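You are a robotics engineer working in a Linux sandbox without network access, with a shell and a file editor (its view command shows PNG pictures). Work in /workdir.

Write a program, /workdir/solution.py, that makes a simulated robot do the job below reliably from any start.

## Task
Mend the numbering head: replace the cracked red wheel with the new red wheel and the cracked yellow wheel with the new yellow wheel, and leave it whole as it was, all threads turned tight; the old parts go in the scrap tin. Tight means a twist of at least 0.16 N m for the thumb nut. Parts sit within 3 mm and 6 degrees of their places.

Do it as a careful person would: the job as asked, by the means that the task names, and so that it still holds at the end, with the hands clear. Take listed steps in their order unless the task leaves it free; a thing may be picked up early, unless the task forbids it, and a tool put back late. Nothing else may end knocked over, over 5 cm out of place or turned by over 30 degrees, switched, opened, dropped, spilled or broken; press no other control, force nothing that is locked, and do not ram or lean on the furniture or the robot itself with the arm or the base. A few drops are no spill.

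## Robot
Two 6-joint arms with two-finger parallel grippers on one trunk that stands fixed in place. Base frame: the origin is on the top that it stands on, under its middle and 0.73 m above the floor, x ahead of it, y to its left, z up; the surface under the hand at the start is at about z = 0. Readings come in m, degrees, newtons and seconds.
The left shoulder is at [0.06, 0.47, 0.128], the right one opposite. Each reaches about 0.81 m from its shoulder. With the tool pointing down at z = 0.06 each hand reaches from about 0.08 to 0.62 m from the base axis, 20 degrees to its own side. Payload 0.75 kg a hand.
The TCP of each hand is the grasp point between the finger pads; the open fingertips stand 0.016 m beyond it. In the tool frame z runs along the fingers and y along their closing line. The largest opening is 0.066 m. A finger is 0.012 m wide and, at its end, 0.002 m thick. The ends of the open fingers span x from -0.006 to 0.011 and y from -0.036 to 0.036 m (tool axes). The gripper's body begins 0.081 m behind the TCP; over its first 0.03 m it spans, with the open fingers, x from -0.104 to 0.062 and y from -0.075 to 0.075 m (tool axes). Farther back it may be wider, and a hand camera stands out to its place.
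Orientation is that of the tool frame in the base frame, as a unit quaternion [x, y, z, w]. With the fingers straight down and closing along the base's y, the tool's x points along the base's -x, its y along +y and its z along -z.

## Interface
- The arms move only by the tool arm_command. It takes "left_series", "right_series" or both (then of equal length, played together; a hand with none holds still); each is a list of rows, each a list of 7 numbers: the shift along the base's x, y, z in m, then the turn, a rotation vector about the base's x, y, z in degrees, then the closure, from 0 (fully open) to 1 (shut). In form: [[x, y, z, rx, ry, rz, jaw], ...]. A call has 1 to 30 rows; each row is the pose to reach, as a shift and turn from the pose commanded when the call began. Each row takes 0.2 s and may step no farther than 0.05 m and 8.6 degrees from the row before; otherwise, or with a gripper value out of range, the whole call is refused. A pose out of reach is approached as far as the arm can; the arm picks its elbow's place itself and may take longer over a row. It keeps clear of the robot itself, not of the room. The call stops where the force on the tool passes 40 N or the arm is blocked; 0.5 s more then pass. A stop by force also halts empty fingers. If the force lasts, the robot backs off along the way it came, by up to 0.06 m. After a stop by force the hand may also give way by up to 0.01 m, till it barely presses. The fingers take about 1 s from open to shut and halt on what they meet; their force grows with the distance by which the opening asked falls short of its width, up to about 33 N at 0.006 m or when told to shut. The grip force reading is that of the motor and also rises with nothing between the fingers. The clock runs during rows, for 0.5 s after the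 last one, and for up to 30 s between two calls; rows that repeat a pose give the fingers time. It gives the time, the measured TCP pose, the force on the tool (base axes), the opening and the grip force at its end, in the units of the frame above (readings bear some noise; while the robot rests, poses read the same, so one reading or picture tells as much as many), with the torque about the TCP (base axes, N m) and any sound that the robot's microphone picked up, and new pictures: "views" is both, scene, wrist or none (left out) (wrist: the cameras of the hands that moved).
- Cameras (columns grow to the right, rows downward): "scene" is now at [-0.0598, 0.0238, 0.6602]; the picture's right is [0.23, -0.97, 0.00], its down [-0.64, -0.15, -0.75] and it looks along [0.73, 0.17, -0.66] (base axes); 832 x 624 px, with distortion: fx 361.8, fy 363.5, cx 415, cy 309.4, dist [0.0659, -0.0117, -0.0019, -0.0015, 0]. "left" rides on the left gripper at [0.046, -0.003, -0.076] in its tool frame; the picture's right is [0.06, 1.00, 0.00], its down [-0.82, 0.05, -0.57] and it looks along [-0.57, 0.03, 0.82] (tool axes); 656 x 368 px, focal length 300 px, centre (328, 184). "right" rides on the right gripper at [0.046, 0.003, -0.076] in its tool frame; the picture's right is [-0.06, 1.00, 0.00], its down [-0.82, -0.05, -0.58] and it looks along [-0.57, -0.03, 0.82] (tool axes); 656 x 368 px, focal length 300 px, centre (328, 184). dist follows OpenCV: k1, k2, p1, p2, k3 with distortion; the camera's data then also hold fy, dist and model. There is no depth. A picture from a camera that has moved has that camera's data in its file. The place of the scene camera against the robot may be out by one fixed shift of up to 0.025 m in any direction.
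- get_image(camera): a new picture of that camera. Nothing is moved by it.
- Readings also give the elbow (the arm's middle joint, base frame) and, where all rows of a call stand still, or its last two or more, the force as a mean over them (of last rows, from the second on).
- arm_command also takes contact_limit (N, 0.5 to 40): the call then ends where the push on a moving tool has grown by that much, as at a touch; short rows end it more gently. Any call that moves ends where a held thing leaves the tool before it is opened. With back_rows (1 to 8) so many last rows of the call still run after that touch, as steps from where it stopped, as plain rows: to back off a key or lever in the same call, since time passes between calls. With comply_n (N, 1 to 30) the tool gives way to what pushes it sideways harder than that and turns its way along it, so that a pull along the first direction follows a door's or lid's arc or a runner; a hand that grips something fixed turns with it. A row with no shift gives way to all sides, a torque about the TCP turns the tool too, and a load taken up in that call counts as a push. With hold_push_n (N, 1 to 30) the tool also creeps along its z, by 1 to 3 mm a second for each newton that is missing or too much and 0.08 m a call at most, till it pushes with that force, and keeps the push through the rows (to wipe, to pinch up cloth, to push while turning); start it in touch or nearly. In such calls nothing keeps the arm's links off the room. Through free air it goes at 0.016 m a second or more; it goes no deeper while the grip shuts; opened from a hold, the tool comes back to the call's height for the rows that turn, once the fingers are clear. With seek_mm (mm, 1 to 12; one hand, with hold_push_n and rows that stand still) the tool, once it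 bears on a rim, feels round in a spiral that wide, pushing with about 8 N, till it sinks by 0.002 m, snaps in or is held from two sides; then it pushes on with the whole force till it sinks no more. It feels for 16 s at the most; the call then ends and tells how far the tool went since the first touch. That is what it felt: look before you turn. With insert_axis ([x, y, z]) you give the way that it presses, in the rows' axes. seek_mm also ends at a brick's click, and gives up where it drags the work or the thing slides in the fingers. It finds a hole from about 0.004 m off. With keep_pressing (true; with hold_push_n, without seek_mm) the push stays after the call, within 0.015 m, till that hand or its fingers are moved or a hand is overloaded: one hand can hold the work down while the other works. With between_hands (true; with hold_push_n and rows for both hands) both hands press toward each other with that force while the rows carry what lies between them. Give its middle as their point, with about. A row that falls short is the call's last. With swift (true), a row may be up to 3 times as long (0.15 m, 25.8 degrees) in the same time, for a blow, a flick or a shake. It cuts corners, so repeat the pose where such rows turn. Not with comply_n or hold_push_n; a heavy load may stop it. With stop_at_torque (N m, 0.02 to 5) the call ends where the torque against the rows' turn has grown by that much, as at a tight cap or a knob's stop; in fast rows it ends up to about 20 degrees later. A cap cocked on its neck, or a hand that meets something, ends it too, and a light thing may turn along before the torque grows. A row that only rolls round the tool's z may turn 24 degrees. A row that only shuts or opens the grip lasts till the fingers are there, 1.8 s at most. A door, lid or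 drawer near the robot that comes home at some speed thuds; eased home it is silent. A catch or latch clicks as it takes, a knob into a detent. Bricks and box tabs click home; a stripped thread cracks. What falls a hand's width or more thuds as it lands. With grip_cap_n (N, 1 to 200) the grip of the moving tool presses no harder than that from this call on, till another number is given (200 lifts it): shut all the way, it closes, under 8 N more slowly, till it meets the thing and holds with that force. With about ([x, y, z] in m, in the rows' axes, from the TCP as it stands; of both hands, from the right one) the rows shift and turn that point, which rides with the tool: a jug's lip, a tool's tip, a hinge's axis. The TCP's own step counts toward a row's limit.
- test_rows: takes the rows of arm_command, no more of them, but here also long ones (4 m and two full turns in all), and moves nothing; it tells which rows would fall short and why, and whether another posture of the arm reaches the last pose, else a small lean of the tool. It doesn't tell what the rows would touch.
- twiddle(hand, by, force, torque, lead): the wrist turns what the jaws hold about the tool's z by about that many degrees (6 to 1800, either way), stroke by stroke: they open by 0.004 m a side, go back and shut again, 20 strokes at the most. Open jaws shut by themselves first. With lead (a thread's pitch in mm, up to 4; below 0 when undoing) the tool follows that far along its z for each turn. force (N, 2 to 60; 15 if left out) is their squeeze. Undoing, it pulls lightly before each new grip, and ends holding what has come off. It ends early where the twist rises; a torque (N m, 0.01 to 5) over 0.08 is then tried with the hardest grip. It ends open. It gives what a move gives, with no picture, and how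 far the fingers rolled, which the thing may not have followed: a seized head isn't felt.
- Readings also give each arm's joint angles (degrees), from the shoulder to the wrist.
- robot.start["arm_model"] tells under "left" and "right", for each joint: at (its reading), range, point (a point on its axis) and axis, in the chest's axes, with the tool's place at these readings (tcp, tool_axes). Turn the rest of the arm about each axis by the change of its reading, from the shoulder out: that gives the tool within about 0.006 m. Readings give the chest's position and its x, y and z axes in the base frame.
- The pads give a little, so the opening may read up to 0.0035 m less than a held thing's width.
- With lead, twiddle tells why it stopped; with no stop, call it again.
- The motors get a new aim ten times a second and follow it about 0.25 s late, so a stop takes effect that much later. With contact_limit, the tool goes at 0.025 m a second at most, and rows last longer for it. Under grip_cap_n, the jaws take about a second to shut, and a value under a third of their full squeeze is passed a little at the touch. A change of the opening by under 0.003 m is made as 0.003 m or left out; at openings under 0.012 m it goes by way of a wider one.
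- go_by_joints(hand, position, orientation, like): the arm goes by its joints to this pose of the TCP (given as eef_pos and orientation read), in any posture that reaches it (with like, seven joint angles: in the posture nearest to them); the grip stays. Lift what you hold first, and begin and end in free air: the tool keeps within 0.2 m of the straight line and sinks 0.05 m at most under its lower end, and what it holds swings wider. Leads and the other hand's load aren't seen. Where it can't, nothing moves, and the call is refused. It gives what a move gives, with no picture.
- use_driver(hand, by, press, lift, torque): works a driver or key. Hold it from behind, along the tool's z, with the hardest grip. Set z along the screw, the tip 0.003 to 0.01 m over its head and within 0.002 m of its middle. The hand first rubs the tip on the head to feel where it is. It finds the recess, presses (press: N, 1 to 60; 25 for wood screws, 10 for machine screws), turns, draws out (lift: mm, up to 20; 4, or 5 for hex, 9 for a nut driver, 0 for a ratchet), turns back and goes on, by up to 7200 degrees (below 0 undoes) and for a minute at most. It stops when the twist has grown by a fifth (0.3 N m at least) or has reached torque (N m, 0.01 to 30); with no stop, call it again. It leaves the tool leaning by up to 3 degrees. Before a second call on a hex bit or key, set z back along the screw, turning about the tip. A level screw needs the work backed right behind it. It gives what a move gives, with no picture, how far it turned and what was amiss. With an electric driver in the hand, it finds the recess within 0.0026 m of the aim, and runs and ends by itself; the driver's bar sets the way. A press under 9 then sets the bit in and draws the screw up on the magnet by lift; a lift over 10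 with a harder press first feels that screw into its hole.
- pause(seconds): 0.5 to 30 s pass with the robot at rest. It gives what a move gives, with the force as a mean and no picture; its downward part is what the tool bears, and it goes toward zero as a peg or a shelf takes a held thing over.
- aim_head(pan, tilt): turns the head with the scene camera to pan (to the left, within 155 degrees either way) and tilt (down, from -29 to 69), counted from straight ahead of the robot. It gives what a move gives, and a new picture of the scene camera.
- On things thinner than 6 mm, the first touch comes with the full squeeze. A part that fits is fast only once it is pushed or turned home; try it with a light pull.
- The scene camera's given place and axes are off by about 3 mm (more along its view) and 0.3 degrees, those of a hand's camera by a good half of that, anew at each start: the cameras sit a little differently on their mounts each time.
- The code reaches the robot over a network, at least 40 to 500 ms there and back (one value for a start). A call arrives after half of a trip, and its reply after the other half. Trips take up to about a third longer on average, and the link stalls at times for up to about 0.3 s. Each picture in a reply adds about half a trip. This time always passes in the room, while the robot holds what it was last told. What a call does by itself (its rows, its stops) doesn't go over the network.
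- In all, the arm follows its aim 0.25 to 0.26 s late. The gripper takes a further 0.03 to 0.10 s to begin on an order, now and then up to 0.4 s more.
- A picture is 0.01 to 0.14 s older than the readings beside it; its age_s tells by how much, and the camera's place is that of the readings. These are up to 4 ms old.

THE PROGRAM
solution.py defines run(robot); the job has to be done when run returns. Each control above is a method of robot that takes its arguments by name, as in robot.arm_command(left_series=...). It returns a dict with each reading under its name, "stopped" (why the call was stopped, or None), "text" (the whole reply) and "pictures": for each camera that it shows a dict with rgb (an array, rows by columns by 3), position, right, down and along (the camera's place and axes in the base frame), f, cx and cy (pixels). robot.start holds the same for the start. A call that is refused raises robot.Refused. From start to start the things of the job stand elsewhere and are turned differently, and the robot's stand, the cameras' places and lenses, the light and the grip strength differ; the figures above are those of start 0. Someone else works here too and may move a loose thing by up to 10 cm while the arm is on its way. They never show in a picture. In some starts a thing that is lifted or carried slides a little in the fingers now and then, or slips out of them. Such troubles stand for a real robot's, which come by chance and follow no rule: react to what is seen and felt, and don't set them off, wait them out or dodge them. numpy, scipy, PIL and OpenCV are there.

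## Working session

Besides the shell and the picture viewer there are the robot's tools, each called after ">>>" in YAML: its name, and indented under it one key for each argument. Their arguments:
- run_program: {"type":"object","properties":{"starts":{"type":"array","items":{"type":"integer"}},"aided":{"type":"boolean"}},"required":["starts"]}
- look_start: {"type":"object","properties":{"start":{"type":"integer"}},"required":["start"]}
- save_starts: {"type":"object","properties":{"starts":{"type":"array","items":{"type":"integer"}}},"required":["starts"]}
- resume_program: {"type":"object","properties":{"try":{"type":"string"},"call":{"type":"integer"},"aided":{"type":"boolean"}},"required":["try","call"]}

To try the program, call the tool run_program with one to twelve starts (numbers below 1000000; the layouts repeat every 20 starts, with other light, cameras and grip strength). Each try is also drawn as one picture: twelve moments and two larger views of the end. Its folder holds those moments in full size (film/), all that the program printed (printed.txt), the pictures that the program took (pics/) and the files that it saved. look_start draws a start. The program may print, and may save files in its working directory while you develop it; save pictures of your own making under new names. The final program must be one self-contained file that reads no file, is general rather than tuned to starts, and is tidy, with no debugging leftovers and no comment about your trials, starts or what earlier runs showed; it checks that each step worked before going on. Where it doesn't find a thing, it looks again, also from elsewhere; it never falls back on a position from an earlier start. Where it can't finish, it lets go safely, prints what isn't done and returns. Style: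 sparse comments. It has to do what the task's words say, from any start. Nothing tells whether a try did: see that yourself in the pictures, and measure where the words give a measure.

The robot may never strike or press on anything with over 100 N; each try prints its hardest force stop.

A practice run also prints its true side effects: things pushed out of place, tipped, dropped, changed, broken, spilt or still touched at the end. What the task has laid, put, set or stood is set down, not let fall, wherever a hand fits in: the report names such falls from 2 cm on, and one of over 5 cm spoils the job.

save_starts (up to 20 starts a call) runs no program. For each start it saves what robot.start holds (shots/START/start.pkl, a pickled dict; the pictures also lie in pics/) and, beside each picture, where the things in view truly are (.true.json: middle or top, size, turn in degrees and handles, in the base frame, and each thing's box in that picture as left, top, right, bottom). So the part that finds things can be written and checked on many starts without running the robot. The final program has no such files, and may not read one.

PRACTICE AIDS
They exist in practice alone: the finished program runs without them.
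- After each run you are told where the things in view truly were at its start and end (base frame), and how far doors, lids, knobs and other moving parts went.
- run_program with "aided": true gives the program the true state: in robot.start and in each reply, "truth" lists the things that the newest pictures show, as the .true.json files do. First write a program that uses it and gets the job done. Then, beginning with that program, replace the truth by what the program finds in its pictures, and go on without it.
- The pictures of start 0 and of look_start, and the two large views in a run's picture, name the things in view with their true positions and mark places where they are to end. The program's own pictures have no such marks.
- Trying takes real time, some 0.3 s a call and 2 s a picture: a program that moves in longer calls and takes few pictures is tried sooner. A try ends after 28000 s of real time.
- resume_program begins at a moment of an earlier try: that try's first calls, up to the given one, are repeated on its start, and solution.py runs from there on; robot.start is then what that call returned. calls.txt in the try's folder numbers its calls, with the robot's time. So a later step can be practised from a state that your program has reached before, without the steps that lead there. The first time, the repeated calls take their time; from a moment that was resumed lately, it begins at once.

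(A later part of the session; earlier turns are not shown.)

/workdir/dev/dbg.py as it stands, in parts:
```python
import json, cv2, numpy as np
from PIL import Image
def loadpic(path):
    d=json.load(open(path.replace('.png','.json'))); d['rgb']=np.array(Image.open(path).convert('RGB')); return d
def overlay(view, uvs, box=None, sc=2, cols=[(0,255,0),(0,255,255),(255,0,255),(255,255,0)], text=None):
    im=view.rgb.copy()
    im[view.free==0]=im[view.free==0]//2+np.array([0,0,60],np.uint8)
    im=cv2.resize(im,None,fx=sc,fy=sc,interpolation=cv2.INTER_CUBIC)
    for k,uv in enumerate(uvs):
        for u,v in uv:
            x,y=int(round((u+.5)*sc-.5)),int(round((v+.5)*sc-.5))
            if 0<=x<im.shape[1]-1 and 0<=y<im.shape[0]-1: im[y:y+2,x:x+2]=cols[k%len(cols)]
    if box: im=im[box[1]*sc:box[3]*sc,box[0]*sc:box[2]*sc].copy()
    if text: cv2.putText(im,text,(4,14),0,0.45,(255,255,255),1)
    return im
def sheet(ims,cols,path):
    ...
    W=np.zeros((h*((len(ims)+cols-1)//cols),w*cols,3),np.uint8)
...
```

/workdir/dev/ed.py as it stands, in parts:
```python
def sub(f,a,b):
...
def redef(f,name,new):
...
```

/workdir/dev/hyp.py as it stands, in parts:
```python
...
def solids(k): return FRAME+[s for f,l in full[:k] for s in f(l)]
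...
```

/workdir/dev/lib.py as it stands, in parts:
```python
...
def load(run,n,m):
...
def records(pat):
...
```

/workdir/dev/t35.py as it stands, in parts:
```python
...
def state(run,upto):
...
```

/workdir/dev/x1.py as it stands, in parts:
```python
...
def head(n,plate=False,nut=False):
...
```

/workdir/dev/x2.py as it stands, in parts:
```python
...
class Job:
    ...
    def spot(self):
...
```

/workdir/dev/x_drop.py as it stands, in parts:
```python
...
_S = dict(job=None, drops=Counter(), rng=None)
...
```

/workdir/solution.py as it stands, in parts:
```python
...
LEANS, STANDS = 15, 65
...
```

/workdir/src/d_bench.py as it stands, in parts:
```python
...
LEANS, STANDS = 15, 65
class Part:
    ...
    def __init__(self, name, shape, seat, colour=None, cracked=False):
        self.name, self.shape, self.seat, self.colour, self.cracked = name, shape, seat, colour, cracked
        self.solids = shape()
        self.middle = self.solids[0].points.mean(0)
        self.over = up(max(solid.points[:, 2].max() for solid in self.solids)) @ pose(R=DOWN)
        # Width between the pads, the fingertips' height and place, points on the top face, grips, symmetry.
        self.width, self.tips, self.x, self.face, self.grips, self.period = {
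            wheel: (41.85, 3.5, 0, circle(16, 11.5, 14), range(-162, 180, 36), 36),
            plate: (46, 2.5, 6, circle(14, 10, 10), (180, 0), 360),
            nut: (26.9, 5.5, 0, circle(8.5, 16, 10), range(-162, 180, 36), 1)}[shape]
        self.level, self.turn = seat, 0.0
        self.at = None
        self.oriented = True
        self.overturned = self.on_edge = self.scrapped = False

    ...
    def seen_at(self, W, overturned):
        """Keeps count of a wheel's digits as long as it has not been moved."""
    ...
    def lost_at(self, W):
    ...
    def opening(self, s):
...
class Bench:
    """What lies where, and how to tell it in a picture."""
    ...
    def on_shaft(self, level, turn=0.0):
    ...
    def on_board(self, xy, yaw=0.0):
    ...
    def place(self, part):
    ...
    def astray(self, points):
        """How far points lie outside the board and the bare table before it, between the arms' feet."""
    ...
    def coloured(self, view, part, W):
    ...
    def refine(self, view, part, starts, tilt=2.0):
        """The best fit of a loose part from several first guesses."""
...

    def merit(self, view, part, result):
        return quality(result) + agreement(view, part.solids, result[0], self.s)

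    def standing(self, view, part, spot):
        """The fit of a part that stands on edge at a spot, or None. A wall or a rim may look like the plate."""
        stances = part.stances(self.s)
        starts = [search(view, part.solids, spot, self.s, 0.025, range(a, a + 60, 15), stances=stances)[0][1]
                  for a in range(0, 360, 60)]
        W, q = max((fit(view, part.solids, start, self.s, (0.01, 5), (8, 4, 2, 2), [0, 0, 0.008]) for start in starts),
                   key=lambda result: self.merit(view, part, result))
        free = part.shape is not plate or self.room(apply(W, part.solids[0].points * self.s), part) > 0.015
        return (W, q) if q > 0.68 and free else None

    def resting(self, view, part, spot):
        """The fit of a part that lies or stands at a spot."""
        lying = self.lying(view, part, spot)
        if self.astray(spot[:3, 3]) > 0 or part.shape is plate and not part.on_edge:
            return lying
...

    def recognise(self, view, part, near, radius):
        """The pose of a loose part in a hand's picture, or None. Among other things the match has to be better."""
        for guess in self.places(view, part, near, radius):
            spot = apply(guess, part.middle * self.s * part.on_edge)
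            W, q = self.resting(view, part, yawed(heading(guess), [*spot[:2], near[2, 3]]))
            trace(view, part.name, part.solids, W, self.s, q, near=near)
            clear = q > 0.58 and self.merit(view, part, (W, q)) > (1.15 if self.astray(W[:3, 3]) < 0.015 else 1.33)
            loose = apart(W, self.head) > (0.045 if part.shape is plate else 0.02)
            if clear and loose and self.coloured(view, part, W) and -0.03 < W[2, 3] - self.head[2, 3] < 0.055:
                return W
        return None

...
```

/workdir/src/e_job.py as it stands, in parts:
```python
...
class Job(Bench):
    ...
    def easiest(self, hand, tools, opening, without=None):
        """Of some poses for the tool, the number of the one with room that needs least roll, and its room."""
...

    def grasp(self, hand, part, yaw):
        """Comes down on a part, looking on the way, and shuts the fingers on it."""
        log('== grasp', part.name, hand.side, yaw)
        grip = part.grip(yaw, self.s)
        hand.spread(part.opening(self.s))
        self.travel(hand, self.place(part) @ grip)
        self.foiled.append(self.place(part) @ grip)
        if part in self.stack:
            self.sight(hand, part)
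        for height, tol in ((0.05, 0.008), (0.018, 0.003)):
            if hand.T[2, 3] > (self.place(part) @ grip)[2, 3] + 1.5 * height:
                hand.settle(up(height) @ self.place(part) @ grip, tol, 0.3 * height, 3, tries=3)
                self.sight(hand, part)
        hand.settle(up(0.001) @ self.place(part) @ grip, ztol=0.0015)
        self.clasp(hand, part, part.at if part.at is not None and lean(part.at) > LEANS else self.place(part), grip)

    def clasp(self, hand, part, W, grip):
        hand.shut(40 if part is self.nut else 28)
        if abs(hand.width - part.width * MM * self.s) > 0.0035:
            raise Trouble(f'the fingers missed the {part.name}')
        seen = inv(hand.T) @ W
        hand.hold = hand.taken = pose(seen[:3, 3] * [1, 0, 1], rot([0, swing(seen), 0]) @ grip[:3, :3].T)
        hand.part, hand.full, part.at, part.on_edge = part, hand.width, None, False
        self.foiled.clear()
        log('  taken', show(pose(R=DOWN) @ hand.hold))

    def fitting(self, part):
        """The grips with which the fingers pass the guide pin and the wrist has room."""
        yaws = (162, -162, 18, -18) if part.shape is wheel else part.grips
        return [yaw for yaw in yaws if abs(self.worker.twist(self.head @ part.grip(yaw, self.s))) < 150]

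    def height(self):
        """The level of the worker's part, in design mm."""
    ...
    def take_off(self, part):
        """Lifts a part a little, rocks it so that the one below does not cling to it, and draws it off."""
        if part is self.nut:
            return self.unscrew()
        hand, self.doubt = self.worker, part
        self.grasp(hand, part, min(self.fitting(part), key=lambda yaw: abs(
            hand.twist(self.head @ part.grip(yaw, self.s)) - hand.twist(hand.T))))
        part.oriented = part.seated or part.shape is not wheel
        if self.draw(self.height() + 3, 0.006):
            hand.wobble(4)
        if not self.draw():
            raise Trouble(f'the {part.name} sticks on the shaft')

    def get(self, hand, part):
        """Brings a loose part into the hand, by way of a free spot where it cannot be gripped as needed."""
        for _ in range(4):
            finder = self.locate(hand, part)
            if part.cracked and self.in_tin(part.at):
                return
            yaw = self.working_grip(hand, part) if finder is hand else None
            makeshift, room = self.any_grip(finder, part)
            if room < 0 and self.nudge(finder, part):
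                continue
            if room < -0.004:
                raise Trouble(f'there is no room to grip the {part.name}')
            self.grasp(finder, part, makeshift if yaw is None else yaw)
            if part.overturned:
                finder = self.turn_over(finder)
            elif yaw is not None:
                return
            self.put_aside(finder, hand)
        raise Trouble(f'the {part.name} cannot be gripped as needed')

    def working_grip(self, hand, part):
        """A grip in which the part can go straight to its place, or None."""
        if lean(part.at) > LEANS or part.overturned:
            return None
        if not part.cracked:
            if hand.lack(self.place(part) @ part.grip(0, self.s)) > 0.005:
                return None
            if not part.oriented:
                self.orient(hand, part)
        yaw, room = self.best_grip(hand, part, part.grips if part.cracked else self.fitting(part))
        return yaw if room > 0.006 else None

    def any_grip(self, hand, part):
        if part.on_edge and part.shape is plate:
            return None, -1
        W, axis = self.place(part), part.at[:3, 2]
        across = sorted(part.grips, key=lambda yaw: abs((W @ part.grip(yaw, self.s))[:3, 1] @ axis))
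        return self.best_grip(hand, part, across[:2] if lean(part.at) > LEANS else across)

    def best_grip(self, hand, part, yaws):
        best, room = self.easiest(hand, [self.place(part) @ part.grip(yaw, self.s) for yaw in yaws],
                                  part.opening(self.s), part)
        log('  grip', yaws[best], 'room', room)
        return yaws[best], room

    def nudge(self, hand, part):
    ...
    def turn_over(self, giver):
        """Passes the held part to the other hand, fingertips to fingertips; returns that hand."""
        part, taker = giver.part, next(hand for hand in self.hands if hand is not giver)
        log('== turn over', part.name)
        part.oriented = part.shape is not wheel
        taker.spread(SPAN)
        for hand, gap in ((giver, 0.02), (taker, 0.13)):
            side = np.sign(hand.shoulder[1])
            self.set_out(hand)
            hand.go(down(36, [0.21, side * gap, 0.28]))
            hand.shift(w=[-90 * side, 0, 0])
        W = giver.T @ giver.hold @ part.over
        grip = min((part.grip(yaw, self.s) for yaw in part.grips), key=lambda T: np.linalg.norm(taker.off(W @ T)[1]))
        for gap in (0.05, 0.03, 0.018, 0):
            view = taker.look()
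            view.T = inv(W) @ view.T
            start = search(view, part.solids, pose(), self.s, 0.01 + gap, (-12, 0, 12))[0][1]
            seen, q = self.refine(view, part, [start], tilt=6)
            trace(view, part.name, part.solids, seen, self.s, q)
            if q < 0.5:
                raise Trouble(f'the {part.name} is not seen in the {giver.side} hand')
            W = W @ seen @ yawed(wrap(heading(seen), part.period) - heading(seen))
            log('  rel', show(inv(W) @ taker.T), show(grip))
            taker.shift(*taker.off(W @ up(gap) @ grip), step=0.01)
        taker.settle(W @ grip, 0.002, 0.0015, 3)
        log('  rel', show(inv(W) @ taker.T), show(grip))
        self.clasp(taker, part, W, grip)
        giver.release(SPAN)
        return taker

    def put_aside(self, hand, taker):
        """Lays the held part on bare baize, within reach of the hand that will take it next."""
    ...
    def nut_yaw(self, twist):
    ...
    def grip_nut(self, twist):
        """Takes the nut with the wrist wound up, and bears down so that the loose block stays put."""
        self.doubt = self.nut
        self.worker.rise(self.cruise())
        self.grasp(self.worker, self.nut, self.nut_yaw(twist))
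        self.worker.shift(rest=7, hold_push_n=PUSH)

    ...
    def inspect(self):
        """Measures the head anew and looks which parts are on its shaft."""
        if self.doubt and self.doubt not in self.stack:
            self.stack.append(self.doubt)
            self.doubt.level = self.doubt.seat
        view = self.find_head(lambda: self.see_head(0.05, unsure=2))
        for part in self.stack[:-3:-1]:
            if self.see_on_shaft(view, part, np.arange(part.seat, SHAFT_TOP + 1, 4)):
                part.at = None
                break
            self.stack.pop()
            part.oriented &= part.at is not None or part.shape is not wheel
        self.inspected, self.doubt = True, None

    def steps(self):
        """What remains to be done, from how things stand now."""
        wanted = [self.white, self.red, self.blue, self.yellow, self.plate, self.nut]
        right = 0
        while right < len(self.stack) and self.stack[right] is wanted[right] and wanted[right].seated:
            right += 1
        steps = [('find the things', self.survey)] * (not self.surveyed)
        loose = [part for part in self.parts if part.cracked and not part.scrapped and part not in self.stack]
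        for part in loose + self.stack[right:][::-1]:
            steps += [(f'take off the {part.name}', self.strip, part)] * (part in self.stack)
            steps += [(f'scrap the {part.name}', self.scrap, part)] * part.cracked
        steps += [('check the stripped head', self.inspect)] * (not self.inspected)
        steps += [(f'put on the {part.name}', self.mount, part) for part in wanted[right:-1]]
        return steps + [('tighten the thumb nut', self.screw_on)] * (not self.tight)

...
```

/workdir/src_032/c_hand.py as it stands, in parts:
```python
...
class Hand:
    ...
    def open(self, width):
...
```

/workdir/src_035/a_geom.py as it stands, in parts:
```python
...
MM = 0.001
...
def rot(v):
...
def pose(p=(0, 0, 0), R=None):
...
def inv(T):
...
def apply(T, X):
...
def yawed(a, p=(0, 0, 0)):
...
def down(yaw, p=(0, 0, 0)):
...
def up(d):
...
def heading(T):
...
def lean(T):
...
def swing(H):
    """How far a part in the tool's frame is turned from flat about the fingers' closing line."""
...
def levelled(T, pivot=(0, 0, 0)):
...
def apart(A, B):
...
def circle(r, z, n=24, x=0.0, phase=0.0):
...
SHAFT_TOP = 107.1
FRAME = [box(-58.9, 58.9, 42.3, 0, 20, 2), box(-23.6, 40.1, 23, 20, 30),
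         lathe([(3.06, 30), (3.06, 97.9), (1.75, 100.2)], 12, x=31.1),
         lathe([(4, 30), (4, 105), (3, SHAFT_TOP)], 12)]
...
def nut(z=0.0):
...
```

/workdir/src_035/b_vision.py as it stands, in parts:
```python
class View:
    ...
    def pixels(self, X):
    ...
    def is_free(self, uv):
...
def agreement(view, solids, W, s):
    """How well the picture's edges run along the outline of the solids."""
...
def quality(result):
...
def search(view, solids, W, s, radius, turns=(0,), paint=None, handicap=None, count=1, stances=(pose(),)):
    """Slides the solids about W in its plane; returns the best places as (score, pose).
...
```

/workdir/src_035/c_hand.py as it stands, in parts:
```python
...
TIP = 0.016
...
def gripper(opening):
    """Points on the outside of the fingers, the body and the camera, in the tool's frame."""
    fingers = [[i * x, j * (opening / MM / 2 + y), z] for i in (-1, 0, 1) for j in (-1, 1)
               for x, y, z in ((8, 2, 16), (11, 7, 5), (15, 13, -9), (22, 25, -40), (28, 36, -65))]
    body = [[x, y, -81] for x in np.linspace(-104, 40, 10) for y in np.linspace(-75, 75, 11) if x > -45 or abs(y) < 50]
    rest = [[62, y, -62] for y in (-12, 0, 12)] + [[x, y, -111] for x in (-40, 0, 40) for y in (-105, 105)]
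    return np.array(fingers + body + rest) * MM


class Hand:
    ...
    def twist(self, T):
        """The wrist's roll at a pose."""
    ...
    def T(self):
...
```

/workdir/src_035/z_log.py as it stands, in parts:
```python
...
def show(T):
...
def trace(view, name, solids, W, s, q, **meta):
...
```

View /workdir/pics/m.png

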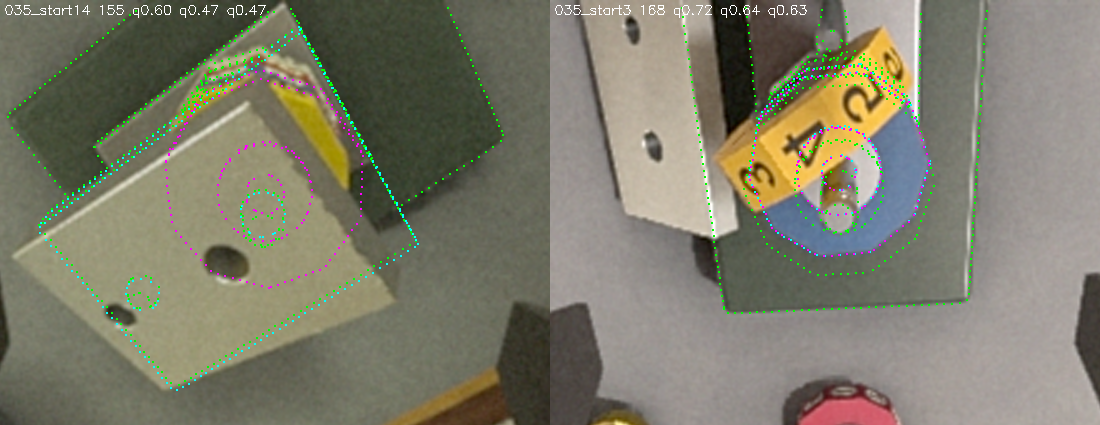

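```bash
cd /workdir && cat > /tmp/e4.py <<'EOF'
exec(open('dev/ed.py').read())
redef('d','merit','')
redef('d','lying','''
    def merit(self, view, part, result):
        return quality(result) + agreement(view, part.solids, result[0], self.s)

    def lying(self, view, part, spot):
        """The fit of a part that lies flat at a spot or leans on something there."""
        flat = self.refine(view, part, [spot @ yawed(a) for a in (-12, -6, 0, 6, 12, 18)])
        if part.shape is nut or self.astray(spot[:3, 3]) > 0.025:
            return flat
        middle, starts = pose(part.middle * self.s), []
        for way in circle(1, 0, 8):
            tilts = [up(0.006) @ middle @ pose(R=rot(a * way)) @ inv(middle) for a in (25, 42)]
            starts.append(search(view, part.solids, spot, self.s, 0.02, range(-12, 13, 6), stances=tilts)[0][1])
        leaning = self.refine(view, part, starts, tilt=10)
        gain = self.merit(view, part, leaning) - self.merit(view, part, flat)
        return leaning if gain > 0.16 and lean(leaning[0]) > LEANS else flat
''')
sub('d','''    def recognise(self''','''    def footing(self, view, point):
        """Where a thing rests that shows at a point on the board: there, or on the block before that point."""
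        corner, ray = FRAME[0].points.max(0) * self.s, view.T[:3, 3] - point
        raised = point + ray * corner[2] / ray[2]
        return raised if (np.abs(apply(inv(self.head), raised)) < corner)[:2].all() else point

    def perch(self, view, part):
        """The pose of a part that has fallen onto the head and stayed there, or None."""
        tip = self.on_shaft(SHAFT_TOP - 4, part.turn)
        deck = search(view, part.solids, self.on_shaft(part.seat) @ pose([0.018, 0, 0]), self.s, 0.018)[0][1]
        fits = self.lying(view, part, tip), self.resting(view, part, deck)
        W, q = max(fits, key=lambda result: self.merit(view, part, result))
        trace(view, 'perch ' + part.name, part.solids, W, self.s, q)
        log('  perch', self.merit(view, part, (W, q)), self.coloured(view, part, W), show(inv(self.head) @ W))
        return W if self.merit(view, part, (W, q)) > 1.25 and self.coloured(view, part, W) else None

    def recognise(self''')
sub('d','''            spot = apply(guess, part.middle * self.s * part.on_edge)
            W, q = self.resting(view, part, yawed(heading(guess), [*spot[:2], near[2, 3]]))
''','''            point = np.r_[apply(guess, part.middle * self.s * part.on_edge)[:2], near[2, 3]]
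            W, q = self.resting(view, part, yawed(heading(guess), self.footing(view, point)))
''')
EOF
python /tmp/e4.py; cat > dev/t36.py <<'EOF'
__name__='x'; exec(open('dev/t35.py').read())
def log(*a):
    if 'perch' in a[0]: print(*a)
B,v,m=state('035_start14',155); B.perch(v,B.plate)
B,v,m=state('035_start3',168); B.perch(v,B.old_yellow)
for n in (636,640,642,646):
    B,v,m=state('035_start5',n); B.stack=[B.white,B.red,B.blue,B.yellow,B.plate]
    print(n,show(B.recognise(v,B.nut,B.on_board([.33,.135]),0.12)))
for r,n,m in records('035_start3'):
    if 167<n<240 and m['name']!='scene' and m is not None and n!=globals().get('last'):
        last=n; B,v,m=state(r,n); B.stack=B.stack[:3]
        if v.is_free(v.pixels(np.array([[.376,-.03,.024]]))).all(): print('plate',n,show(B.recognise(v,B.plate,B.on_board([.35,-.05]),0.12)))
for r,n,m in list(records('02*'))+list(records('030*'))+list(records('01[4-9]*')):
    if 'near' in m and lean(m['W'])>15 and m['q']>0.58:
        B,v,_=state(r,n); B.stack=[]; B.s=m['s']; part={p.name:p for p in B.parts}[m['name']]
        print(r,n,m['name'],show(m['W']),show(B.recognise(v,part,m['near'],0.12)))
EOF
python dev/t36.py
```

```text
  perch 1.2560970031137075 True [4.0, -1.3, 99.7, 19.6, 12.0, 1.7]
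  perch 1.36245588462882 True [10.7, 2.9, 92.9, 48.8, 30.0, 31.9]
636 [328.0, 132.0, 28.6, 0.2, -0.1, 6.8]
640 [328.8, 130.8, 26.0, 0.5, 1.6, 19.8]
642 None
646 [328.4, 131.5, 25.5, 0.4, 0.4, 10.1]
plate 168 [415.1, -39.7, 10.9, -2.8, 1.4, -99.4]
plate 179 [373.1, -20.0, 22.2, 36.0, -6.3, -100.0]
plate 183 [372.7, -20.5, 21.8, 36.0, -6.4, -100.1]
plate 189 None
plate 191 [412.3, -49.8, 23.4, 2.8, 0.2, -99.1]
plate 212 [372.8, -20.8, 22.1, 35.9, -6.1, -100.1]
plate 220 [371.2, -34.5, 11.2, 1.7, -1.8, 80.1]
plate 226 None
020_start12 370 yellow wheel [367.1, 459.9, 8.5, 0.7, 25.3, 19.5] [367.1, 459.9, 8.5, 1.1, 25.3, 19.6]
020_start13 423 yellow wheel [354.7, 492.3, 11.9, -1.9, 25.2, 31.8] [355.9, 495.2, 4.4, -2.5, 3.4, -1.6]
020_start17 412 cracked red wheel [286.7, -148.8, 9.6, -13.6, 6.3, 16.6] [283.9, -147.5, 11.4, -2.1, 0.4, 53.6]
020_start17 434 cracked red wheel [285.8, -148.7, 10.0, -14.6, 2.8, 23.9] [283.1, -148.1, 11.7, -2.5, 1.3, 23.0]
020_start18 552 yellow wheel [396.2, 329.1, 18.8, -17.2, 10.1, 28.4] [395.0, 330.2, 15.9, -0.2, -0.1, 29.4]
020_start2 385 yellow wheel [302.7, 394.1, 16.6, -3.3, 31.3, 15.5] [302.8, 394.0, 16.8, -3.4, 31.3, 15.2]
029_start22 521 yellow wheel [300.0, 400.0, 15.3, -3.1, 28.9, 50.4] [300.0, 400.0, 15.4, -3.6, 29.0, 14.3]
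029_start33 470 yellow wheel [354.6, 492.2, 9.1, -0.6, 22.7, -4.0] [358.0, 495.2, -6.1, -0.3, 2.1, -0.9]
030_start42 400 yellow wheel [302.6, 394.3, 15.2, -3.0, 31.7, 14.5] [302.7, 394.3, 15.5, -2.9, 31.8, 14.3]
030_start52 370 yellow wheel [368.9, 457.5, 9.8, 0.5, 23.9, 18.8] [368.9, 457.4, 10.3, 1.0, 24.2, 18.6]
030_start53 345 yellow wheel [357.5, 488.5, 10.0, -2.7, 25.1, 31.1] [357.6, 488.4, 10.4, -2.7, 25.4, -4.9]
014_start2 375 yellow wheel [302.8, 399.6, 14.8, -4.4, 31.6, 14.5] [302.7, 399.6, 14.8, -3.8, 31.5, 14.0]
016_start0 353 cracked red wheel [392.1, -158.6, 23.9, -6.6, 15.6, -108.7] [391.1, -156.7, 23.0, -0.7, 4.2, -109.0]
016_start12 390 yellow wheel [369.6, 456.3, 10.0, 1.3, 25.6, 19.7] [369.6, 456.2, 10.2, 1.1, 25.6, 19.1]
```

```bash
cd /workdir && cat > /tmp/e5.py <<'EOF'
exec(open('dev/ed.py').read())
redef('d','stances','''
    def propped(self, turns, s):
        """Its poses after each of some turns, with its middle over the origin and its lowest corner on the floor."""
        corners = self.solids[0].points
        return [pose(-s * np.r_[R[:2] @ self.middle, (corners @ R[2]).min()], R) for R in map(rot, turns)]

    def stances(self, s):
        """The poses in which it can stand on edge."""
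        return self.propped([(0, 90, 0), (0, -90, 0), (90, 0, 0)][:3 if self.shape is plate else 1], s)
''')
redef('d','lying','''
    def lying(self, view, part, spot):
        """The fit of a part that lies flat at a spot or leans on something there."""
        W, q = self.refine(view, part, [spot @ yawed(a) for a in (-12, -6, 0, 6, 12, 18)])
        if part.shape is nut or part.shape is plate and self.astray(spot[:3, 3]) > 0.025:
            return W, q
        tipped = [spot @ up(0.006) @ pose(R=rot(axis)) @ yawed(a, [0, 0, -0.006])
                  for axis in circle(28, 0, 8) for a in (-12, 0, 12)]
        if part.shape is plate:
            tipped = [search(view, part.solids, spot, self.s, 0.03, range(-12, 13, 6),
                             stances=part.propped([22 * axis, 40 * axis], self.s))[0][1] for axis in circle(1, 0, 8)]
        leaning, better = self.refine(view, part, tipped, tilt=10)
        return (leaning, better) if better > q + 0.08 and lean(leaning) > LEANS else (W, q)
''')
sub('d',"self.on_shaft(SHAFT_TOP - 4, part.turn)","self.on_shaft(SHAFT_TOP - 8, part.turn)")
EOF
python /tmp/e5.py; sed -i 's/^for r,n,m in list(records(.02\*.*/for r,n,m in []:/' dev/t36.py; cat >> dev/t36.py <<'EOF'
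def trace(view,name,solids,W,s,q,**k): print('   ',show(W),round(q,2),round(B.merit(view,B.plate,(W,q)),2))
for n in (168,179,191,220):
    B,v,m=state('035_start3',n); B.stack=B.stack[:3]; print(n); B.recognise(v,B.plate,B.on_board([.35,-.05]),0.12)
EOF
python dev/t36.py
```

```text
  perch 1.4149917850441183 True [4.0, -0.9, 98.2, 20.4, 9.2, 2.3]
  perch 1.36245588462882 True [10.7, 2.9, 92.9, 48.8, 30.0, 31.9]
636 [328.0, 132.0, 28.6, 0.2, -0.1, 6.8]
640 [328.8, 130.8, 26.0, 0.5, 1.6, 19.8]
642 None
646 [328.4, 131.5, 25.5, 0.4, 0.4, 10.1]
plate 168 [415.1, -39.7, 10.9, -2.8, 1.4, -99.4]
plate 179 [373.1, -20.0, 22.2, 36.0, -6.2, -100.0]
plate 183 [372.7, -20.5, 21.8, 36.0, -6.4, -100.1]
plate 189 None
plate 191 [372.9, -20.3, 20.7, 35.6, -7.2, -99.8]
plate 212 [372.8, -20.9, 22.1, 35.9, -6.1, -100.0]
plate 220 [371.2, -34.5, 11.2, 1.7, -1.8, 80.1]
plate 226 None
168
    [415.1, -39.7, 10.9, -2.8, 1.4, -99.4] 0.64 1.26
179
    [326.2, -31.4, 39.5, -25.1, -3.8, -12.9] 0.78 1.36
    [373.1, -20.0, 22.2, 36.0, -6.2, -100.0] 0.81 1.6
191
    [321.0, -29.1, 13.8, 1.5, -2.7, 169.7] 0.73 1.37
    [452.4, -62.5, 11.0, 35.9, -4.1, -99.3] 0.73 1.36
    [372.9, -20.3, 20.7, 35.6, -7.2, -99.8] 0.8 1.6
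220
    [371.2, -34.5, 11.2, 1.7, -1.8, 80.1] 0.63 1.16
```

```bash
cd /workdir && cat > /tmp/e6.py <<'EOF'
exec(open('dev/ed.py').read())
sub('d','''            clear = q > 0.58 and self.merit(view, part, (W, q)) > (1.15 if self.astray(W[:3, 3]) < 0.015 else 1.33)
''','''            likely = self.astray(W[:3, 3]) < 0.015 and (part.colour is not None or apart(W, near) < 0.03)
            clear = q > 0.58 and self.merit(view, part, (W, q)) > (1.1 if likely else 1.33)
''')
sub('d','''Among other things the match has to be better."""''','''In an unlikely place it has to match better."""''')
redef('d','grip','''
    def grip(self, yaw, s, pitch=0):
        return down(yaw, [self.x * MM * s, 0, self.tips * MM]) @ pose(R=rot([0, pitch, 0])) @ up(-TIP)
''')
sub('c','''    body = [[x, y, -81]''','''    fingers += [[i * x, j * opening / MM / 2, z] for i in (-1, 1) for j in (-1, 0, 1) for x, z in ((20, -30), (24, -50))]
    body = [[x, y, -81]''')
redef('e','fitting','''
    def fitting(self, part):
        """The grips with which the fingers pass the guide pin and the wrist has room."""
        grips = [part.grip(yaw, self.s) for yaw in ((162, -162, 18, -18) if part.shape is wheel else part.yaws)]
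        return [grip for grip in grips if abs(self.worker.twist(self.head @ grip)) < 150]
''')
sub('d',"self.face, self.grips, self.period","self.face, self.yaws, self.period")
sub('d','''    def propped(self''','''    def grips(self, s, pitch=0):
        return [self.grip(yaw, s, pitch) for yaw in self.yaws]

    def propped(self''')
sub('e','''    def grasp(self, hand, part, yaw):''','''    def grasp(self, hand, part, grip):''')
sub('e','''hand.side, yaw)
        grip = part.grip(yaw, self.s)
''','''hand.side, show(grip))
''')
sub('e',"rot([0, swing(seen), 0]) @ grip[:3, :3].T)","rot([0, swing(seen) - swing(grip.T), 0]) @ grip[:3, :3].T)")
sub('e','''        hand.hold = hand.taken = pose(seen[:3, 3] * [1, 0, 1], rot([0, swing(seen) - swing(grip.T), 0]) @ grip[:3, :3].T)
''','''        swung = rot([0, swing(seen) - swing(inv(grip)), 0])
        hand.hold = hand.taken = pose(seen[:3, 3] * [1, 0, 1], swung @ grip[:3, :3].T)
''')
sub('e','''min(self.fitting(part), key=lambda yaw: abs(
            hand.twist(self.head @ part.grip(yaw, self.s)) - hand.twist(hand.T))))''','''min(self.fitting(part), key=lambda T: abs(hand.twist(self.head @ T) - hand.twist(hand.T))))''')
sub('e','''        self.grasp(hand, part, min(self.fitting(part), key=lambda T: abs(hand.twist(self.head @ T) - hand.twist(hand.T))))
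''','''        grip = min(self.fitting(part), key=lambda T: abs(hand.twist(self.head @ T) - hand.twist(hand.T)))
        self.grasp(hand, part, grip)
''')
sub('e',"yaw = self.working_grip(hand, part)","grip = self.working_grip(hand, part)")
sub('e',"makeshift if yaw is None else yaw)","makeshift if grip is None else grip)")
sub('e',"elif yaw is not None:","elif grip is not None:")
sub('e','''        yaw, room = self.best_grip(hand, part, part.grips if part.cracked else self.fitting(part))
        return yaw if room > 0.006 else None''','''        grip, room = self.best_grip(hand, part, part.grips(self.s) if part.cracked else self.fitting(part))
        return grip if room > 0.006 else None''')
redef('e','any_grip','''
    def any_grip(self, hand, part):
        """A grip, upright unless a slanted one has clearly more room, and that room."""
        def choice(pitch):
            slope = (inv(self.place(part)) @ part.at)[:3, 2]
            across = sorted(part.grips(self.s, pitch), key=lambda grip: abs(grip[:3, 1] @ slope))
            return self.best_grip(hand, part, across[:2] if lean(part.at) > LEANS else across)

        if part.on_edge and part.shape is plate:
            return None, -1
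        upright, slanted = choice(0), max(choice(-20), choice(20), key=quality)
        return slanted if upright[1] < min(slanted[1] - 0.004, 0.002) else upright
''')
redef('e','best_grip','''
    def best_grip(self, hand, part, grips):
        best, room = self.easiest(hand, [self.place(part) @ grip for grip in grips], part.opening(self.s), part)
        log('  grip', show(grips[best])[3:], 'room', room)
        return grips[best], room
''')
sub('e',"grip = min((part.grip(yaw, self.s) for yaw in part.grips), key","grip = min(part.grips(self.s), key")
sub('e',"self.grasp(self.worker, self.nut, self.nut_yaw(twist))","self.grasp(self.worker, self.nut, self.nut.grip(self.nut_yaw(twist), self.s))")
sub('e','''            part.oriented &= part.at is not None or part.shape is not wheel
''','''            part.oriented &= part.at is not None or part.shape is not wheel
            if part is self.doubt and self.unperch(view, part):
                break
''')
sub('e','''    def steps(self):''','''    def unperch(self, view, part):
        """Lays a part aside if it has fallen onto the head."""
        hand, W = self.worker, self.perch(view, part)
        if W is not None:
            part.lost_at(W)
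            part.seen_at(W, False)
            self.grasp(hand, part, self.any_grip(hand, part)[0])
            self.put_aside(hand, hand)
        return W is not None

    def steps(self):''')
EOF
python /tmp/e6.py; grep -n "\.grips\b" src/*.py | cut -c1-140
cat > dev/t37.py <<'EOF'
exec(open('dev/lib.py').read())
import random,re,collections
random.seed(0); R=collections.defaultdict(list)
def log(*a):
    if 'perch' in a[0]: R[part.name].append((round(a[1],2),bool(a[2]),run,n))
order={'white wheel':['old_red'],'red wheel':['blue'],'cracked red wheel':['blue'],'blue wheel':['yellow'],'yellow wheel':['plate'],'cracked yellow wheel':['plate'],'end plate':['nut']}
last=None
for run,n,m in records(sys.argv[1]):
    if m['name']=='head': last=(run,n,m)
    elif last and last[:2]==(run,n) and m['name'] in order and m['q']>0.48 and m['T'][2,3]>0.225:
        B=Bench(); B.head=levelled(last[2]['W'],[0,0,.1]); B.s=m['s']; B.board=B.head.copy(); B.half=np.array([.343,.138]); B.stack=[]
        part=getattr(B,order[m['name']][0]); B.perch(load(run,n,m),part)
for k,L in R.items(): print(k,len(L),[x for x in sorted(L)[::-1] if x[1]][:3],max(L)[0])
EOF
(python dev/t37.py '030*' & python dev/t37.py '021*'; wait)
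```

```text
src/e_job.py:373:        grip, room = self.best_grip(hand, part, part.grips(self.s) if part.cracked else self.fitting(part))
src/e_job.py:380:            across = sorted(part.grips(self.s, pitch), key=lambda grip: abs(grip[:3, 1] @ slope))
src/e_job.py:433:        grip = min(part.grips(self.s), key=lambda T: np.linalg.norm(taker.off(W @ T)[1]))
thumb nut 19 [(0.57, True, '021_start44', 116)] 0.63
end plate 20 [(1.26, True, '021_start44', 142), (1.25, True, '021_start45', 184), (1.23, True, '021_start48', 160)] 1.26
yellow wheel 14 [] 1.59
blue wheel 13 [] 1.64
cracked red wheel 13 [] 1.48
thumb nut 20 [(0.95, True, '030_start50', 480), (0.9, True, '030_start78', 477)] 0.95
end plate 24 [(1.26, True, '030_start50', 203), (1.26, True, '030_start50', 201), (1.24, True, '030_start42', 171)] 1.26
yellow wheel 13 [] 1.6
blue wheel 12 [] 1.65
cracked red wheel 12 [] 1.49
```

```bash
cd /workdir && cat > /tmp/e7.py <<'EOF'
exec(open('dev/ed.py').read())
redef('d','perch','''
    def perch(self, view, part):
        """The pose of a part that has fallen onto the head and stayed there, or None."""
        tip = self.on_shaft(SHAFT_TOP - 8, part.turn)
        deck = search(view, part.solids, self.on_shaft(part.seat) @ pose([0.018, 0, 0]), self.s, 0.018)[0][1]
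        for W, q in self.lying(view, part, tip), self.resting(view, part, deck):
            trace(view, 'perch ' + part.name, part.solids, W, self.s, q)
            log('  perch', self.merit(view, part, (W, q)), self.coloured(view, part, W), show(inv(self.head) @ W))
            if self.merit(view, part, (W, q)) > 1.31 and self.coloured(view, part, W):
                return W
        return None
''')
sub('d',"better > q + 0.08 and lean(leaning) > LEANS else","better > q + 0.08 and LEANS < lean(leaning) < STANDS else")
EOF
python /tmp/e7.py; python dev/t36.py | head -4; cat >> dev/x_drop.py <<'EOF'
_budget = budget
def budget():
    _budget()
    _S['lost'] = _S.get('lost', 0) + 1 if 'nowhere' in str(_S['job'].trouble) else 0
    if _S['lost'] > 1: raise RuntimeError('lost')
EOF
cat src/[a-e]_*.py src/z_log.py dev/x_drop.py > solution.py; cp -r src src_036
```

```text
  perch 0.9575044410733297 True [4.0, -6.8, 114.2, 15.1, 20.9, 0.0]
  perch 1.4149917850441183 True [4.0, -0.9, 98.2, 20.4, 9.2, 2.3]
  perch 0.6341980900856173 False [0.0, 0.3, 84.9, 1.4, 0.1, -6.1]
  perch 1.36245588462882 True [10.7, 2.9, 92.9, 48.8, 30.0, 31.9]
```

>>> run_program:
  starts: [3,5,14,2]
  aided: true

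```text
start 3: the program ran to its end; ended at 1085 s after 822 calls; force stops 1, the hardest at 43 N; side effects: none; picture: runs/036_start3/film.png
truly, at the start (base frame, m): white wheel middle [0.325, -0.016, 0.041], turned -97.0 degrees; red wheel middle [0.346, 0.096, 0.012], turned -132.0 degrees; blue wheel middle [0.325, -0.016, 0.067], turned -97.0 degrees; yellow wheel middle [0.41, 0.283, 0.012], turned 18.0 degrees; end plate middle [0.324, -0.024, 0.092], turned -97.0 degrees; thumb nut middle [0.325, -0.016, 0.104], turned -97.0 degrees; cracked red wheel middle [0.325, -0.016, 0.054], turned -97.0 degrees; cracked yellow wheel middle [0.325, -0.016, 0.08], turned -97.0 degrees; scrap tin top [0.354, -0.223, 0.01], turned -97.0 degrees; scrap tin middle [0.354, -0.223, 0.017], turned -97.0 degrees; service block middle [0.325, -0.016, 0.057], turned -97.0 degrees; grey baize board middle [0.325, -0.016, 0.0], turned -97.0 degrees; leaflet middle [0.565, -0.18, 0.133], turned -98.0 degrees; sleeve heat sealer bar middle [0.61, 0.176, 0.091], turned to -0.0 degrees (shut 0.0, open 24.0); sleeve heat sealer middle [0.599, 0.177, 0.032], turned -97.0 degrees; library seal press lever middle [0.33, 0.442, 0.127], turned to -0.0 degrees (shut 0.0, open 26.0)
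truly, at the end (base frame, m): white wheel middle [0.327, -0.016, 0.041], turned -98.0 degrees; red wheel middle [0.327, -0.016, 0.054], turned -98.0 degrees; blue wheel middle [0.327, -0.016, 0.067], turned -98.0 degrees; yellow wheel middle [0.327, -0.016, 0.08], turned -98.0 degrees; end plate middle [0.326, -0.024, 0.092], turned -97.0 degrees; thumb nut middle [0.319, 0.024, 0.033], turned -77.0 degrees; cracked red wheel middle [0.367, -0.19, 0.016], turned -106.0 degrees; cracked yellow wheel middle [0.374, -0.237, 0.016], turned -68.0 degrees; scrap tin top [0.373, -0.21, 0.01], turned -87.0 degrees; library seal press lever middle [0.33, 0.442, 0.127], turned to -0.0 degrees (shut 0.0, open 26.0); library seal press seal die middle [0.357, 0.438, 0.053], slid to -0.0 (shut 0.0, open 0.016); hole punch lever middle [0.358, 0.63, 0.069], turned to -0.0 degrees (shut 0.0, open 20.0); postage printer print key middle [0.501, -0.526, 0.125], slid to -0.0 (shut 0.0, open 0.003); library seal press middle [0.357, 0.438, 0.044], turned -97.0 degrees; hole punch middle [0.357, 0.63, 0.025], turned -97.0 degrees; postage printer middle [0.513, -0.528, 0.057], turned -97.0 degrees
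truly, parts that move: sleeve heat sealer bar turns from 0 (shut) to 24 (open) degrees: -0 at the start, -0 to -0 on the way, -0 at the end; library seal press lever turns from 0 (shut) to 26 (open) degrees: -0 at the start, -0 to -0 on the way, -0 at the end; library seal press seal die slides from 0 (shut) to 16 (open) mm: -0 at the start, -0 to -0 on the way, -0 at the end; postage printer print key slides from 0 (shut) to 3 (open) mm: -0 at the start, -0 to -0 on the way, -0 at the end; coin counting bank zero key slides from 0 (shut) to 3 (open) mm: -0 at the start, -0 to -0 on the way, -0 at the end; hole punch lever turns from 0 (shut) to 20 (open) degrees: -0 at the start, -0 to -0 on the way, -0 at the end; numbering press knob turns from 0 (shut) to 18 (open) degrees: -0 at the start, -0 to -0 on the way, -0 at the end; coin counting bank lid turns from 0 (shut) to 100 (open) degrees: -0 at the start, -0 to -0 on the way, -0 at the end
Stopped, as the thumb nut is not where it was. Not done: tighten the thumb nut.

start 5: the program ran to its end; ended at 521 s after 383 calls; force stops 0; side effects: head cracked red was dropped, not set down; picture: runs/036_start5/film.png
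truly, at the start (base frame, m): white wheel middle [0.322, 0.088, 0.043], turned -85.0 degrees; red wheel middle [0.388, 0.194, 0.013], turned 175.0 degrees; blue wheel middle [0.322, 0.088, 0.07], turned -85.0 degrees; yellow wheel middle [0.244, 0.368, 0.013], turned 71.0 degrees; end plate middle [0.323, 0.08, 0.096], turned -85.0 degrees; thumb nut middle [0.322, 0.088, 0.109], turned -85.0 degrees; cracked red wheel middle [0.322, 0.088, 0.056], turned -85.0 degrees; cracked yellow wheel middle [0.322, 0.088, 0.084], turned -85.0 degrees; scrap tin top [0.395, -0.107, 0.01], turned -85.0 degrees; numbering press knob middle [0.356, -0.606, 0.07], turned to -0.0 degrees (shut 0.0, open 18.0); postage printer print key middle [0.602, -0.373, 0.125], slid to -0.0 (shut 0.0, open 0.003); numbering press middle [0.36, -0.606, 0.038], turned -85.0 degrees; service block middle [0.322, 0.088, 0.059], turned -85.0 degrees; sleeve heat sealer bar middle [0.56, 0.336, 0.091], turned to -0.0 degrees (shut 0.0, open 24.0); grey baize board middle [0.322, 0.088, 0.001], turned -85.0 degrees; postage printer middle [0.614, -0.372, 0.058], turned -85.0 degrees
truly, at the end (base frame, m): white wheel middle [0.322, 0.088, 0.043], turned -80.0 degrees; red wheel middle [0.388, 0.194, 0.013], turned 175.0 degrees; blue wheel middle [0.409, 0.169, 0.021], turned -143.0 degrees; yellow wheel middle [0.244, 0.368, 0.013], turned 71.0 degrees; end plate middle [0.248, 0.204, 0.011], turned -90.0 degrees; thumb nut middle [0.252, 0.23, 0.029], turned 164.0 degrees; cracked red wheel middle [0.133, 0.329, 0.016], turned -78.0 degrees; cracked yellow wheel middle [0.401, -0.139, 0.017], turned -102.0 degrees; scrap tin top [0.395, -0.107, 0.01], turned -85.0 degrees; sleeve heat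 sealer bar middle [0.56, 0.336, 0.091], turned to -0.0 degrees (shut 0.0, open 24.0); library seal press lever middle [0.23, 0.537, 0.128], turned to -0.0 degrees (shut 0.0, open 26.0); sleeve heat sealer middle [0.549, 0.335, 0.033], turned -85.0 degrees; library seal press seal die middle [0.257, 0.539, 0.054], slid to -0.0 (shut 0.0, open 0.016); numbering press knob middle [0.356, -0.606, 0.07], turned to -0.0 degrees (shut 0.0, open 18.0); library seal press middle [0.257, 0.539, 0.045], turned -85.0 degrees; service block middle [0.322, 0.088, 0.059], turned -85.0 degrees
truly, parts that move: numbering press knob turns from 0 (shut) to 18 (open) degrees: -0 at the start, -0 to -0 on the way, -0 at the end; postage printer print key slides from 0 (shut) to 3 (open) mm: -0 at the start, -0 to -0 on the way, -0 at the end; sleeve heat sealer bar turns from 0 (shut) to 24 (open) degrees: -0 at the start, -0 to -0 on the way, -0 at the end; library seal press lever turns from 0 (shut) to 26 (open) degrees: -0 at the start, -0 to -0 on the way, -0 at the end; library seal press seal die slides from 0 (shut) to 16 (open) mm: -0 at the start, -0 to -0 on the way, -0 at the end; coin counting bank zero key slides from 0 (shut) to 3 (open) mm: -0 at the start, -0 to -0 on the way, -0 at the end; hole punch lever turns from 0 (shut) to 20 (open) degrees: -0 at the start, -0 to -0 on the way, -0 at the end; coin counting bank lid turns from 0 (shut) to 100 (open) degrees: -0 at the start, -0 to -0 on the way, -0 at the end
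or('lost')
                       ^^^^^^^^^^^^^^^^^^^^^^^^^^
RuntimeError: lost

start 14: the program ran to its end; ended at 1124 s after 885 calls; force stops 0; side effects: head plate was dropped, not set down; head nut was dropped, not set down; picture: runs/036_start14/film.png
truly, at the start (base frame, m): white wheel middle [0.31, 0.087, 0.042], turned -86.0 degrees; red wheel middle [0.3, 0.263, 0.013], turned -105.0 degrees; blue wheel middle [0.31, 0.087, 0.069], turned -86.0 degrees; yellow wheel middle [0.36, 0.373, 0.013], turned 104.0 degrees; end plate middle [0.31, 0.079, 0.093], turned -86.0 degrees; thumb nut middle [0.31, 0.087, 0.106], turned -86.0 degrees; cracked red wheel middle [0.31, 0.087, 0.055], turned -86.0 degrees; cracked yellow wheel middle [0.31, 0.087, 0.082], turned -86.0 degrees; scrap tin top [0.374, -0.112, 0.01], turned -86.0 degrees; postage printer print key middle [0.578, -0.381, 0.125], slid to -0.0 (shut 0.0, open 0.003); numbering press knob middle [0.327, -0.609, 0.069], turned to -0.0 degrees (shut 0.0, open 18.0); service block middle [0.31, 0.087, 0.058], turned -86.0 degrees; grey baize board middle [0.31, 0.087, 0.0], turned -86.0 degrees; numbering press middle [0.33, -0.608, 0.037], turned -86.0 degrees; postage printer middle [0.59, -0.38, 0.057], turned -86.0 degrees; postcard bundle middle [0.629, -0.603, 0.049], turned -105.0 degrees
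truly, at the end (base frame, m): white wheel middle [0.31, 0.087, 0.042], turned -86.0 degrees; red wheel middle [0.309, 0.087, 0.055], turned -86.0 degrees; blue wheel middle [0.31, 0.086, 0.069], turned -87.0 degrees; yellow wheel middle [0.309, 0.086, 0.082], turned -87.0 degrees; end plate middle [0.31, 0.078, 0.093], turned -86.0 degrees; thumb nut middle [0.31, 0.087, 0.106], turned 132.0 degrees; cracked red wheel middle [0.368, -0.101, 0.017], turned -103.0 degrees; cracked yellow wheel middle [0.374, -0.15, 0.017], turned -69.0 degrees; scrap tin top [0.373, -0.112, 0.01], turned -86.0 degrees; library seal press lever middle [0.228, 0.537, 0.127], turned to -0.0 degrees (shut 0.0, open 26.0); library seal press seal die middle [0.255, 0.539, 0.053], slid to -0.0 (shut 0.0, open 0.016); numbering press knob middle [0.327, -0.609, 0.069], turned to -0.0 degrees (shut 0.0, open 18.0); library seal press middle [0.255, 0.539, 0.044], turned -86.0 degrees; coin counting bank zero key middle [0.462, 0.608, 0.074], slid to -0.0 (shut 0.0, open 0.003); numbering press middle [0.33, -0.608, 0.037], turned -86.0 degrees; hole punch lever middle [0.22, 0.727, 0.069], turned to -0.0 degrees (shut 0.0, open 20.0)
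truly, parts that move: postage printer print key slides from 0 (shut) to 3 (open) mm: -0 at the start, -0 to -0 on the way, -0 at the end; numbering press knob turns from 0 (shut) to 18 (open) degrees: -0 at the start, -0 to -0 on the way, -0 at the end; library seal press lever turns from 0 (shut) to 26 (open) degrees: -0 at the start, -0 to -0 on the way, -0 at the end; library seal press seal die slides from 0 (shut) to 16 (open) mm: -0 at the start, -0 to -0 on the way, -0 at the end; coin counting bank zero key slides from 0 (shut) to 3 (open) mm: -0 at the start, -0 to -0 on the way, -0 at the end; hole punch lever turns from 0 (shut) to 20 (open) degrees: -0 at the start, -0 to -0 on the way, -0 at the end; sleeve heat sealer bar turns from 0 (shut) to 24 (open) degrees: -0 at the start, -0 to -0 on the way, -0 at the end

start 2: the program ran to its end; ended at 1940 s after 1600 calls; force stops 0; side effects: none; picture: runs/036_start2/film.png
truly, at the start (base frame, m): white wheel middle [0.325, 0.067, 0.04], turned -85.0 degrees; red wheel middle [0.299, 0.217, 0.012], turned -121.0 degrees; blue wheel middle [0.325, 0.067, 0.065], turned -85.0 degrees; yellow wheel middle [0.304, 0.402, 0.011], turned -169.0 degrees; end plate middle [0.326, 0.06, 0.089], turned -85.0 degrees; thumb nut middle [0.325, 0.067, 0.102], turned -85.0 degrees; cracked red wheel middle [0.325, 0.067, 0.053], turned -85.0 degrees; cracked yellow wheel middle [0.325, 0.067, 0.078], turned -85.0 degrees; scrap tin top [0.397, -0.126, 0.01], turned -85.0 degrees; numbering press knob middle [0.356, -0.628, 0.069], turned to -0.0 degrees (shut 0.0, open 18.0); service block middle [0.325, 0.067, 0.055], turned -85.0 degrees; postage printer print key middle [0.603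, -0.395, 0.124], slid to -0.0 (shut 0.0, open 0.003); grey baize board middle [0.325, 0.067, 0.0], turned -85.0 degrees; numbering press middle [0.36, -0.627, 0.037], turned -85.0 degrees; postage printer middle [0.615, -0.394, 0.057], turned -85.0 degrees; sleeve heat sealer bar middle [0.564, 0.314, 0.091], turned to -0.0 degrees (shut 0.0, open 24.0)
truly, at the end (base frame, m): white wheel middle [0.333, 0.085, 0.04], turned -43.0 degrees; red wheel middle [0.3, 0.214, 0.012], turned -121.0 degrees; blue wheel middle [0.333, 0.085, 0.065], turned -43.0 degrees; yellow wheel middle [0.305, 0.403, 0.01], turned -167.0 degrees; end plate middle [0.339, 0.08, 0.089], turned -42.0 degrees; thumb nut middle [0.334, 0.085, 0.109], turned -73.0 degrees; cracked red wheel middle [0.333, 0.085, 0.053], turned -43.0 degrees; cracked yellow wheel middle [0.333, 0.085, 0.078], turned -43.0 degrees; scrap tin top [0.399, -0.129, 0.01], turned -85.0 degrees; library seal press lever middle [0.249, 0.529, 0.127], turned to -0.0 degrees (shut 0.0, open 26.0); library seal press seal die middle [0.276, 0.53, 0.053], slid to -0.0 (shut 0.0, open 0.016); numbering press knob middle [0.356, -0.628, 0.069], turned to -0.0 degrees (shut 0.0, open 18.0); library seal press middle [0.276, 0.53, 0.044], turned -88.0 degrees; coin counting bank zero key middle [0.466, 0.592, 0.074], slid to -0.0 (shut 0.0, open 0.003); numbering press middle [0.36, -0.627, 0.037], turned -85.0 degrees; hole punch lever middle [0.222, 0.706, 0.069], turned to -0.0 degrees (shut 0.0, open 20.0)
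truly, parts that move: numbering press knob turns from 0 (shut) to 18 (open) degrees: -0 at the start, -0 to -0 on the way, -0 at the end; postage printer print key slides from 0 (shut) to 3 (open) mm: -0 at the start, -0 to -0 on the way, -0 at the end; sleeve heat sealer bar turns from 0 (shut) to 24 (open) degrees: -0 at the start, -0 to -0 on the way, -0 at the end; library seal press lever turns from 0 (shut) to 26 (open) degrees: -0 at the start, -0 to -0 on the way, -0 at the end; library seal press seal die slides from 0 (shut) to 16 (open) mm: -0 at the start, -0 to -0 on the way, -0 at the end; coin counting bank zero key slides from 0 (shut) to 3 (open) mm: -0 at the start, -0 to -0 on the way, -0 at the end; hole punch lever turns from 0 (shut) to 20 (open) degrees: -0 at the start, -0 to -0 on the way, -0 at the end
Stopped, as the thumb nut slipped from the fingers. Not done: take off the thumb nut, take off the end plate, take off the cracked yellow wheel, scrap the cracked yellow wheel, take off the blue wheel, take off the cracked red wheel, scrap the cracked red wheel, put on the red wheel, put on the blue wheel, put on the yellow wheel, put on the end plate, tighten the thumb nut.
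```

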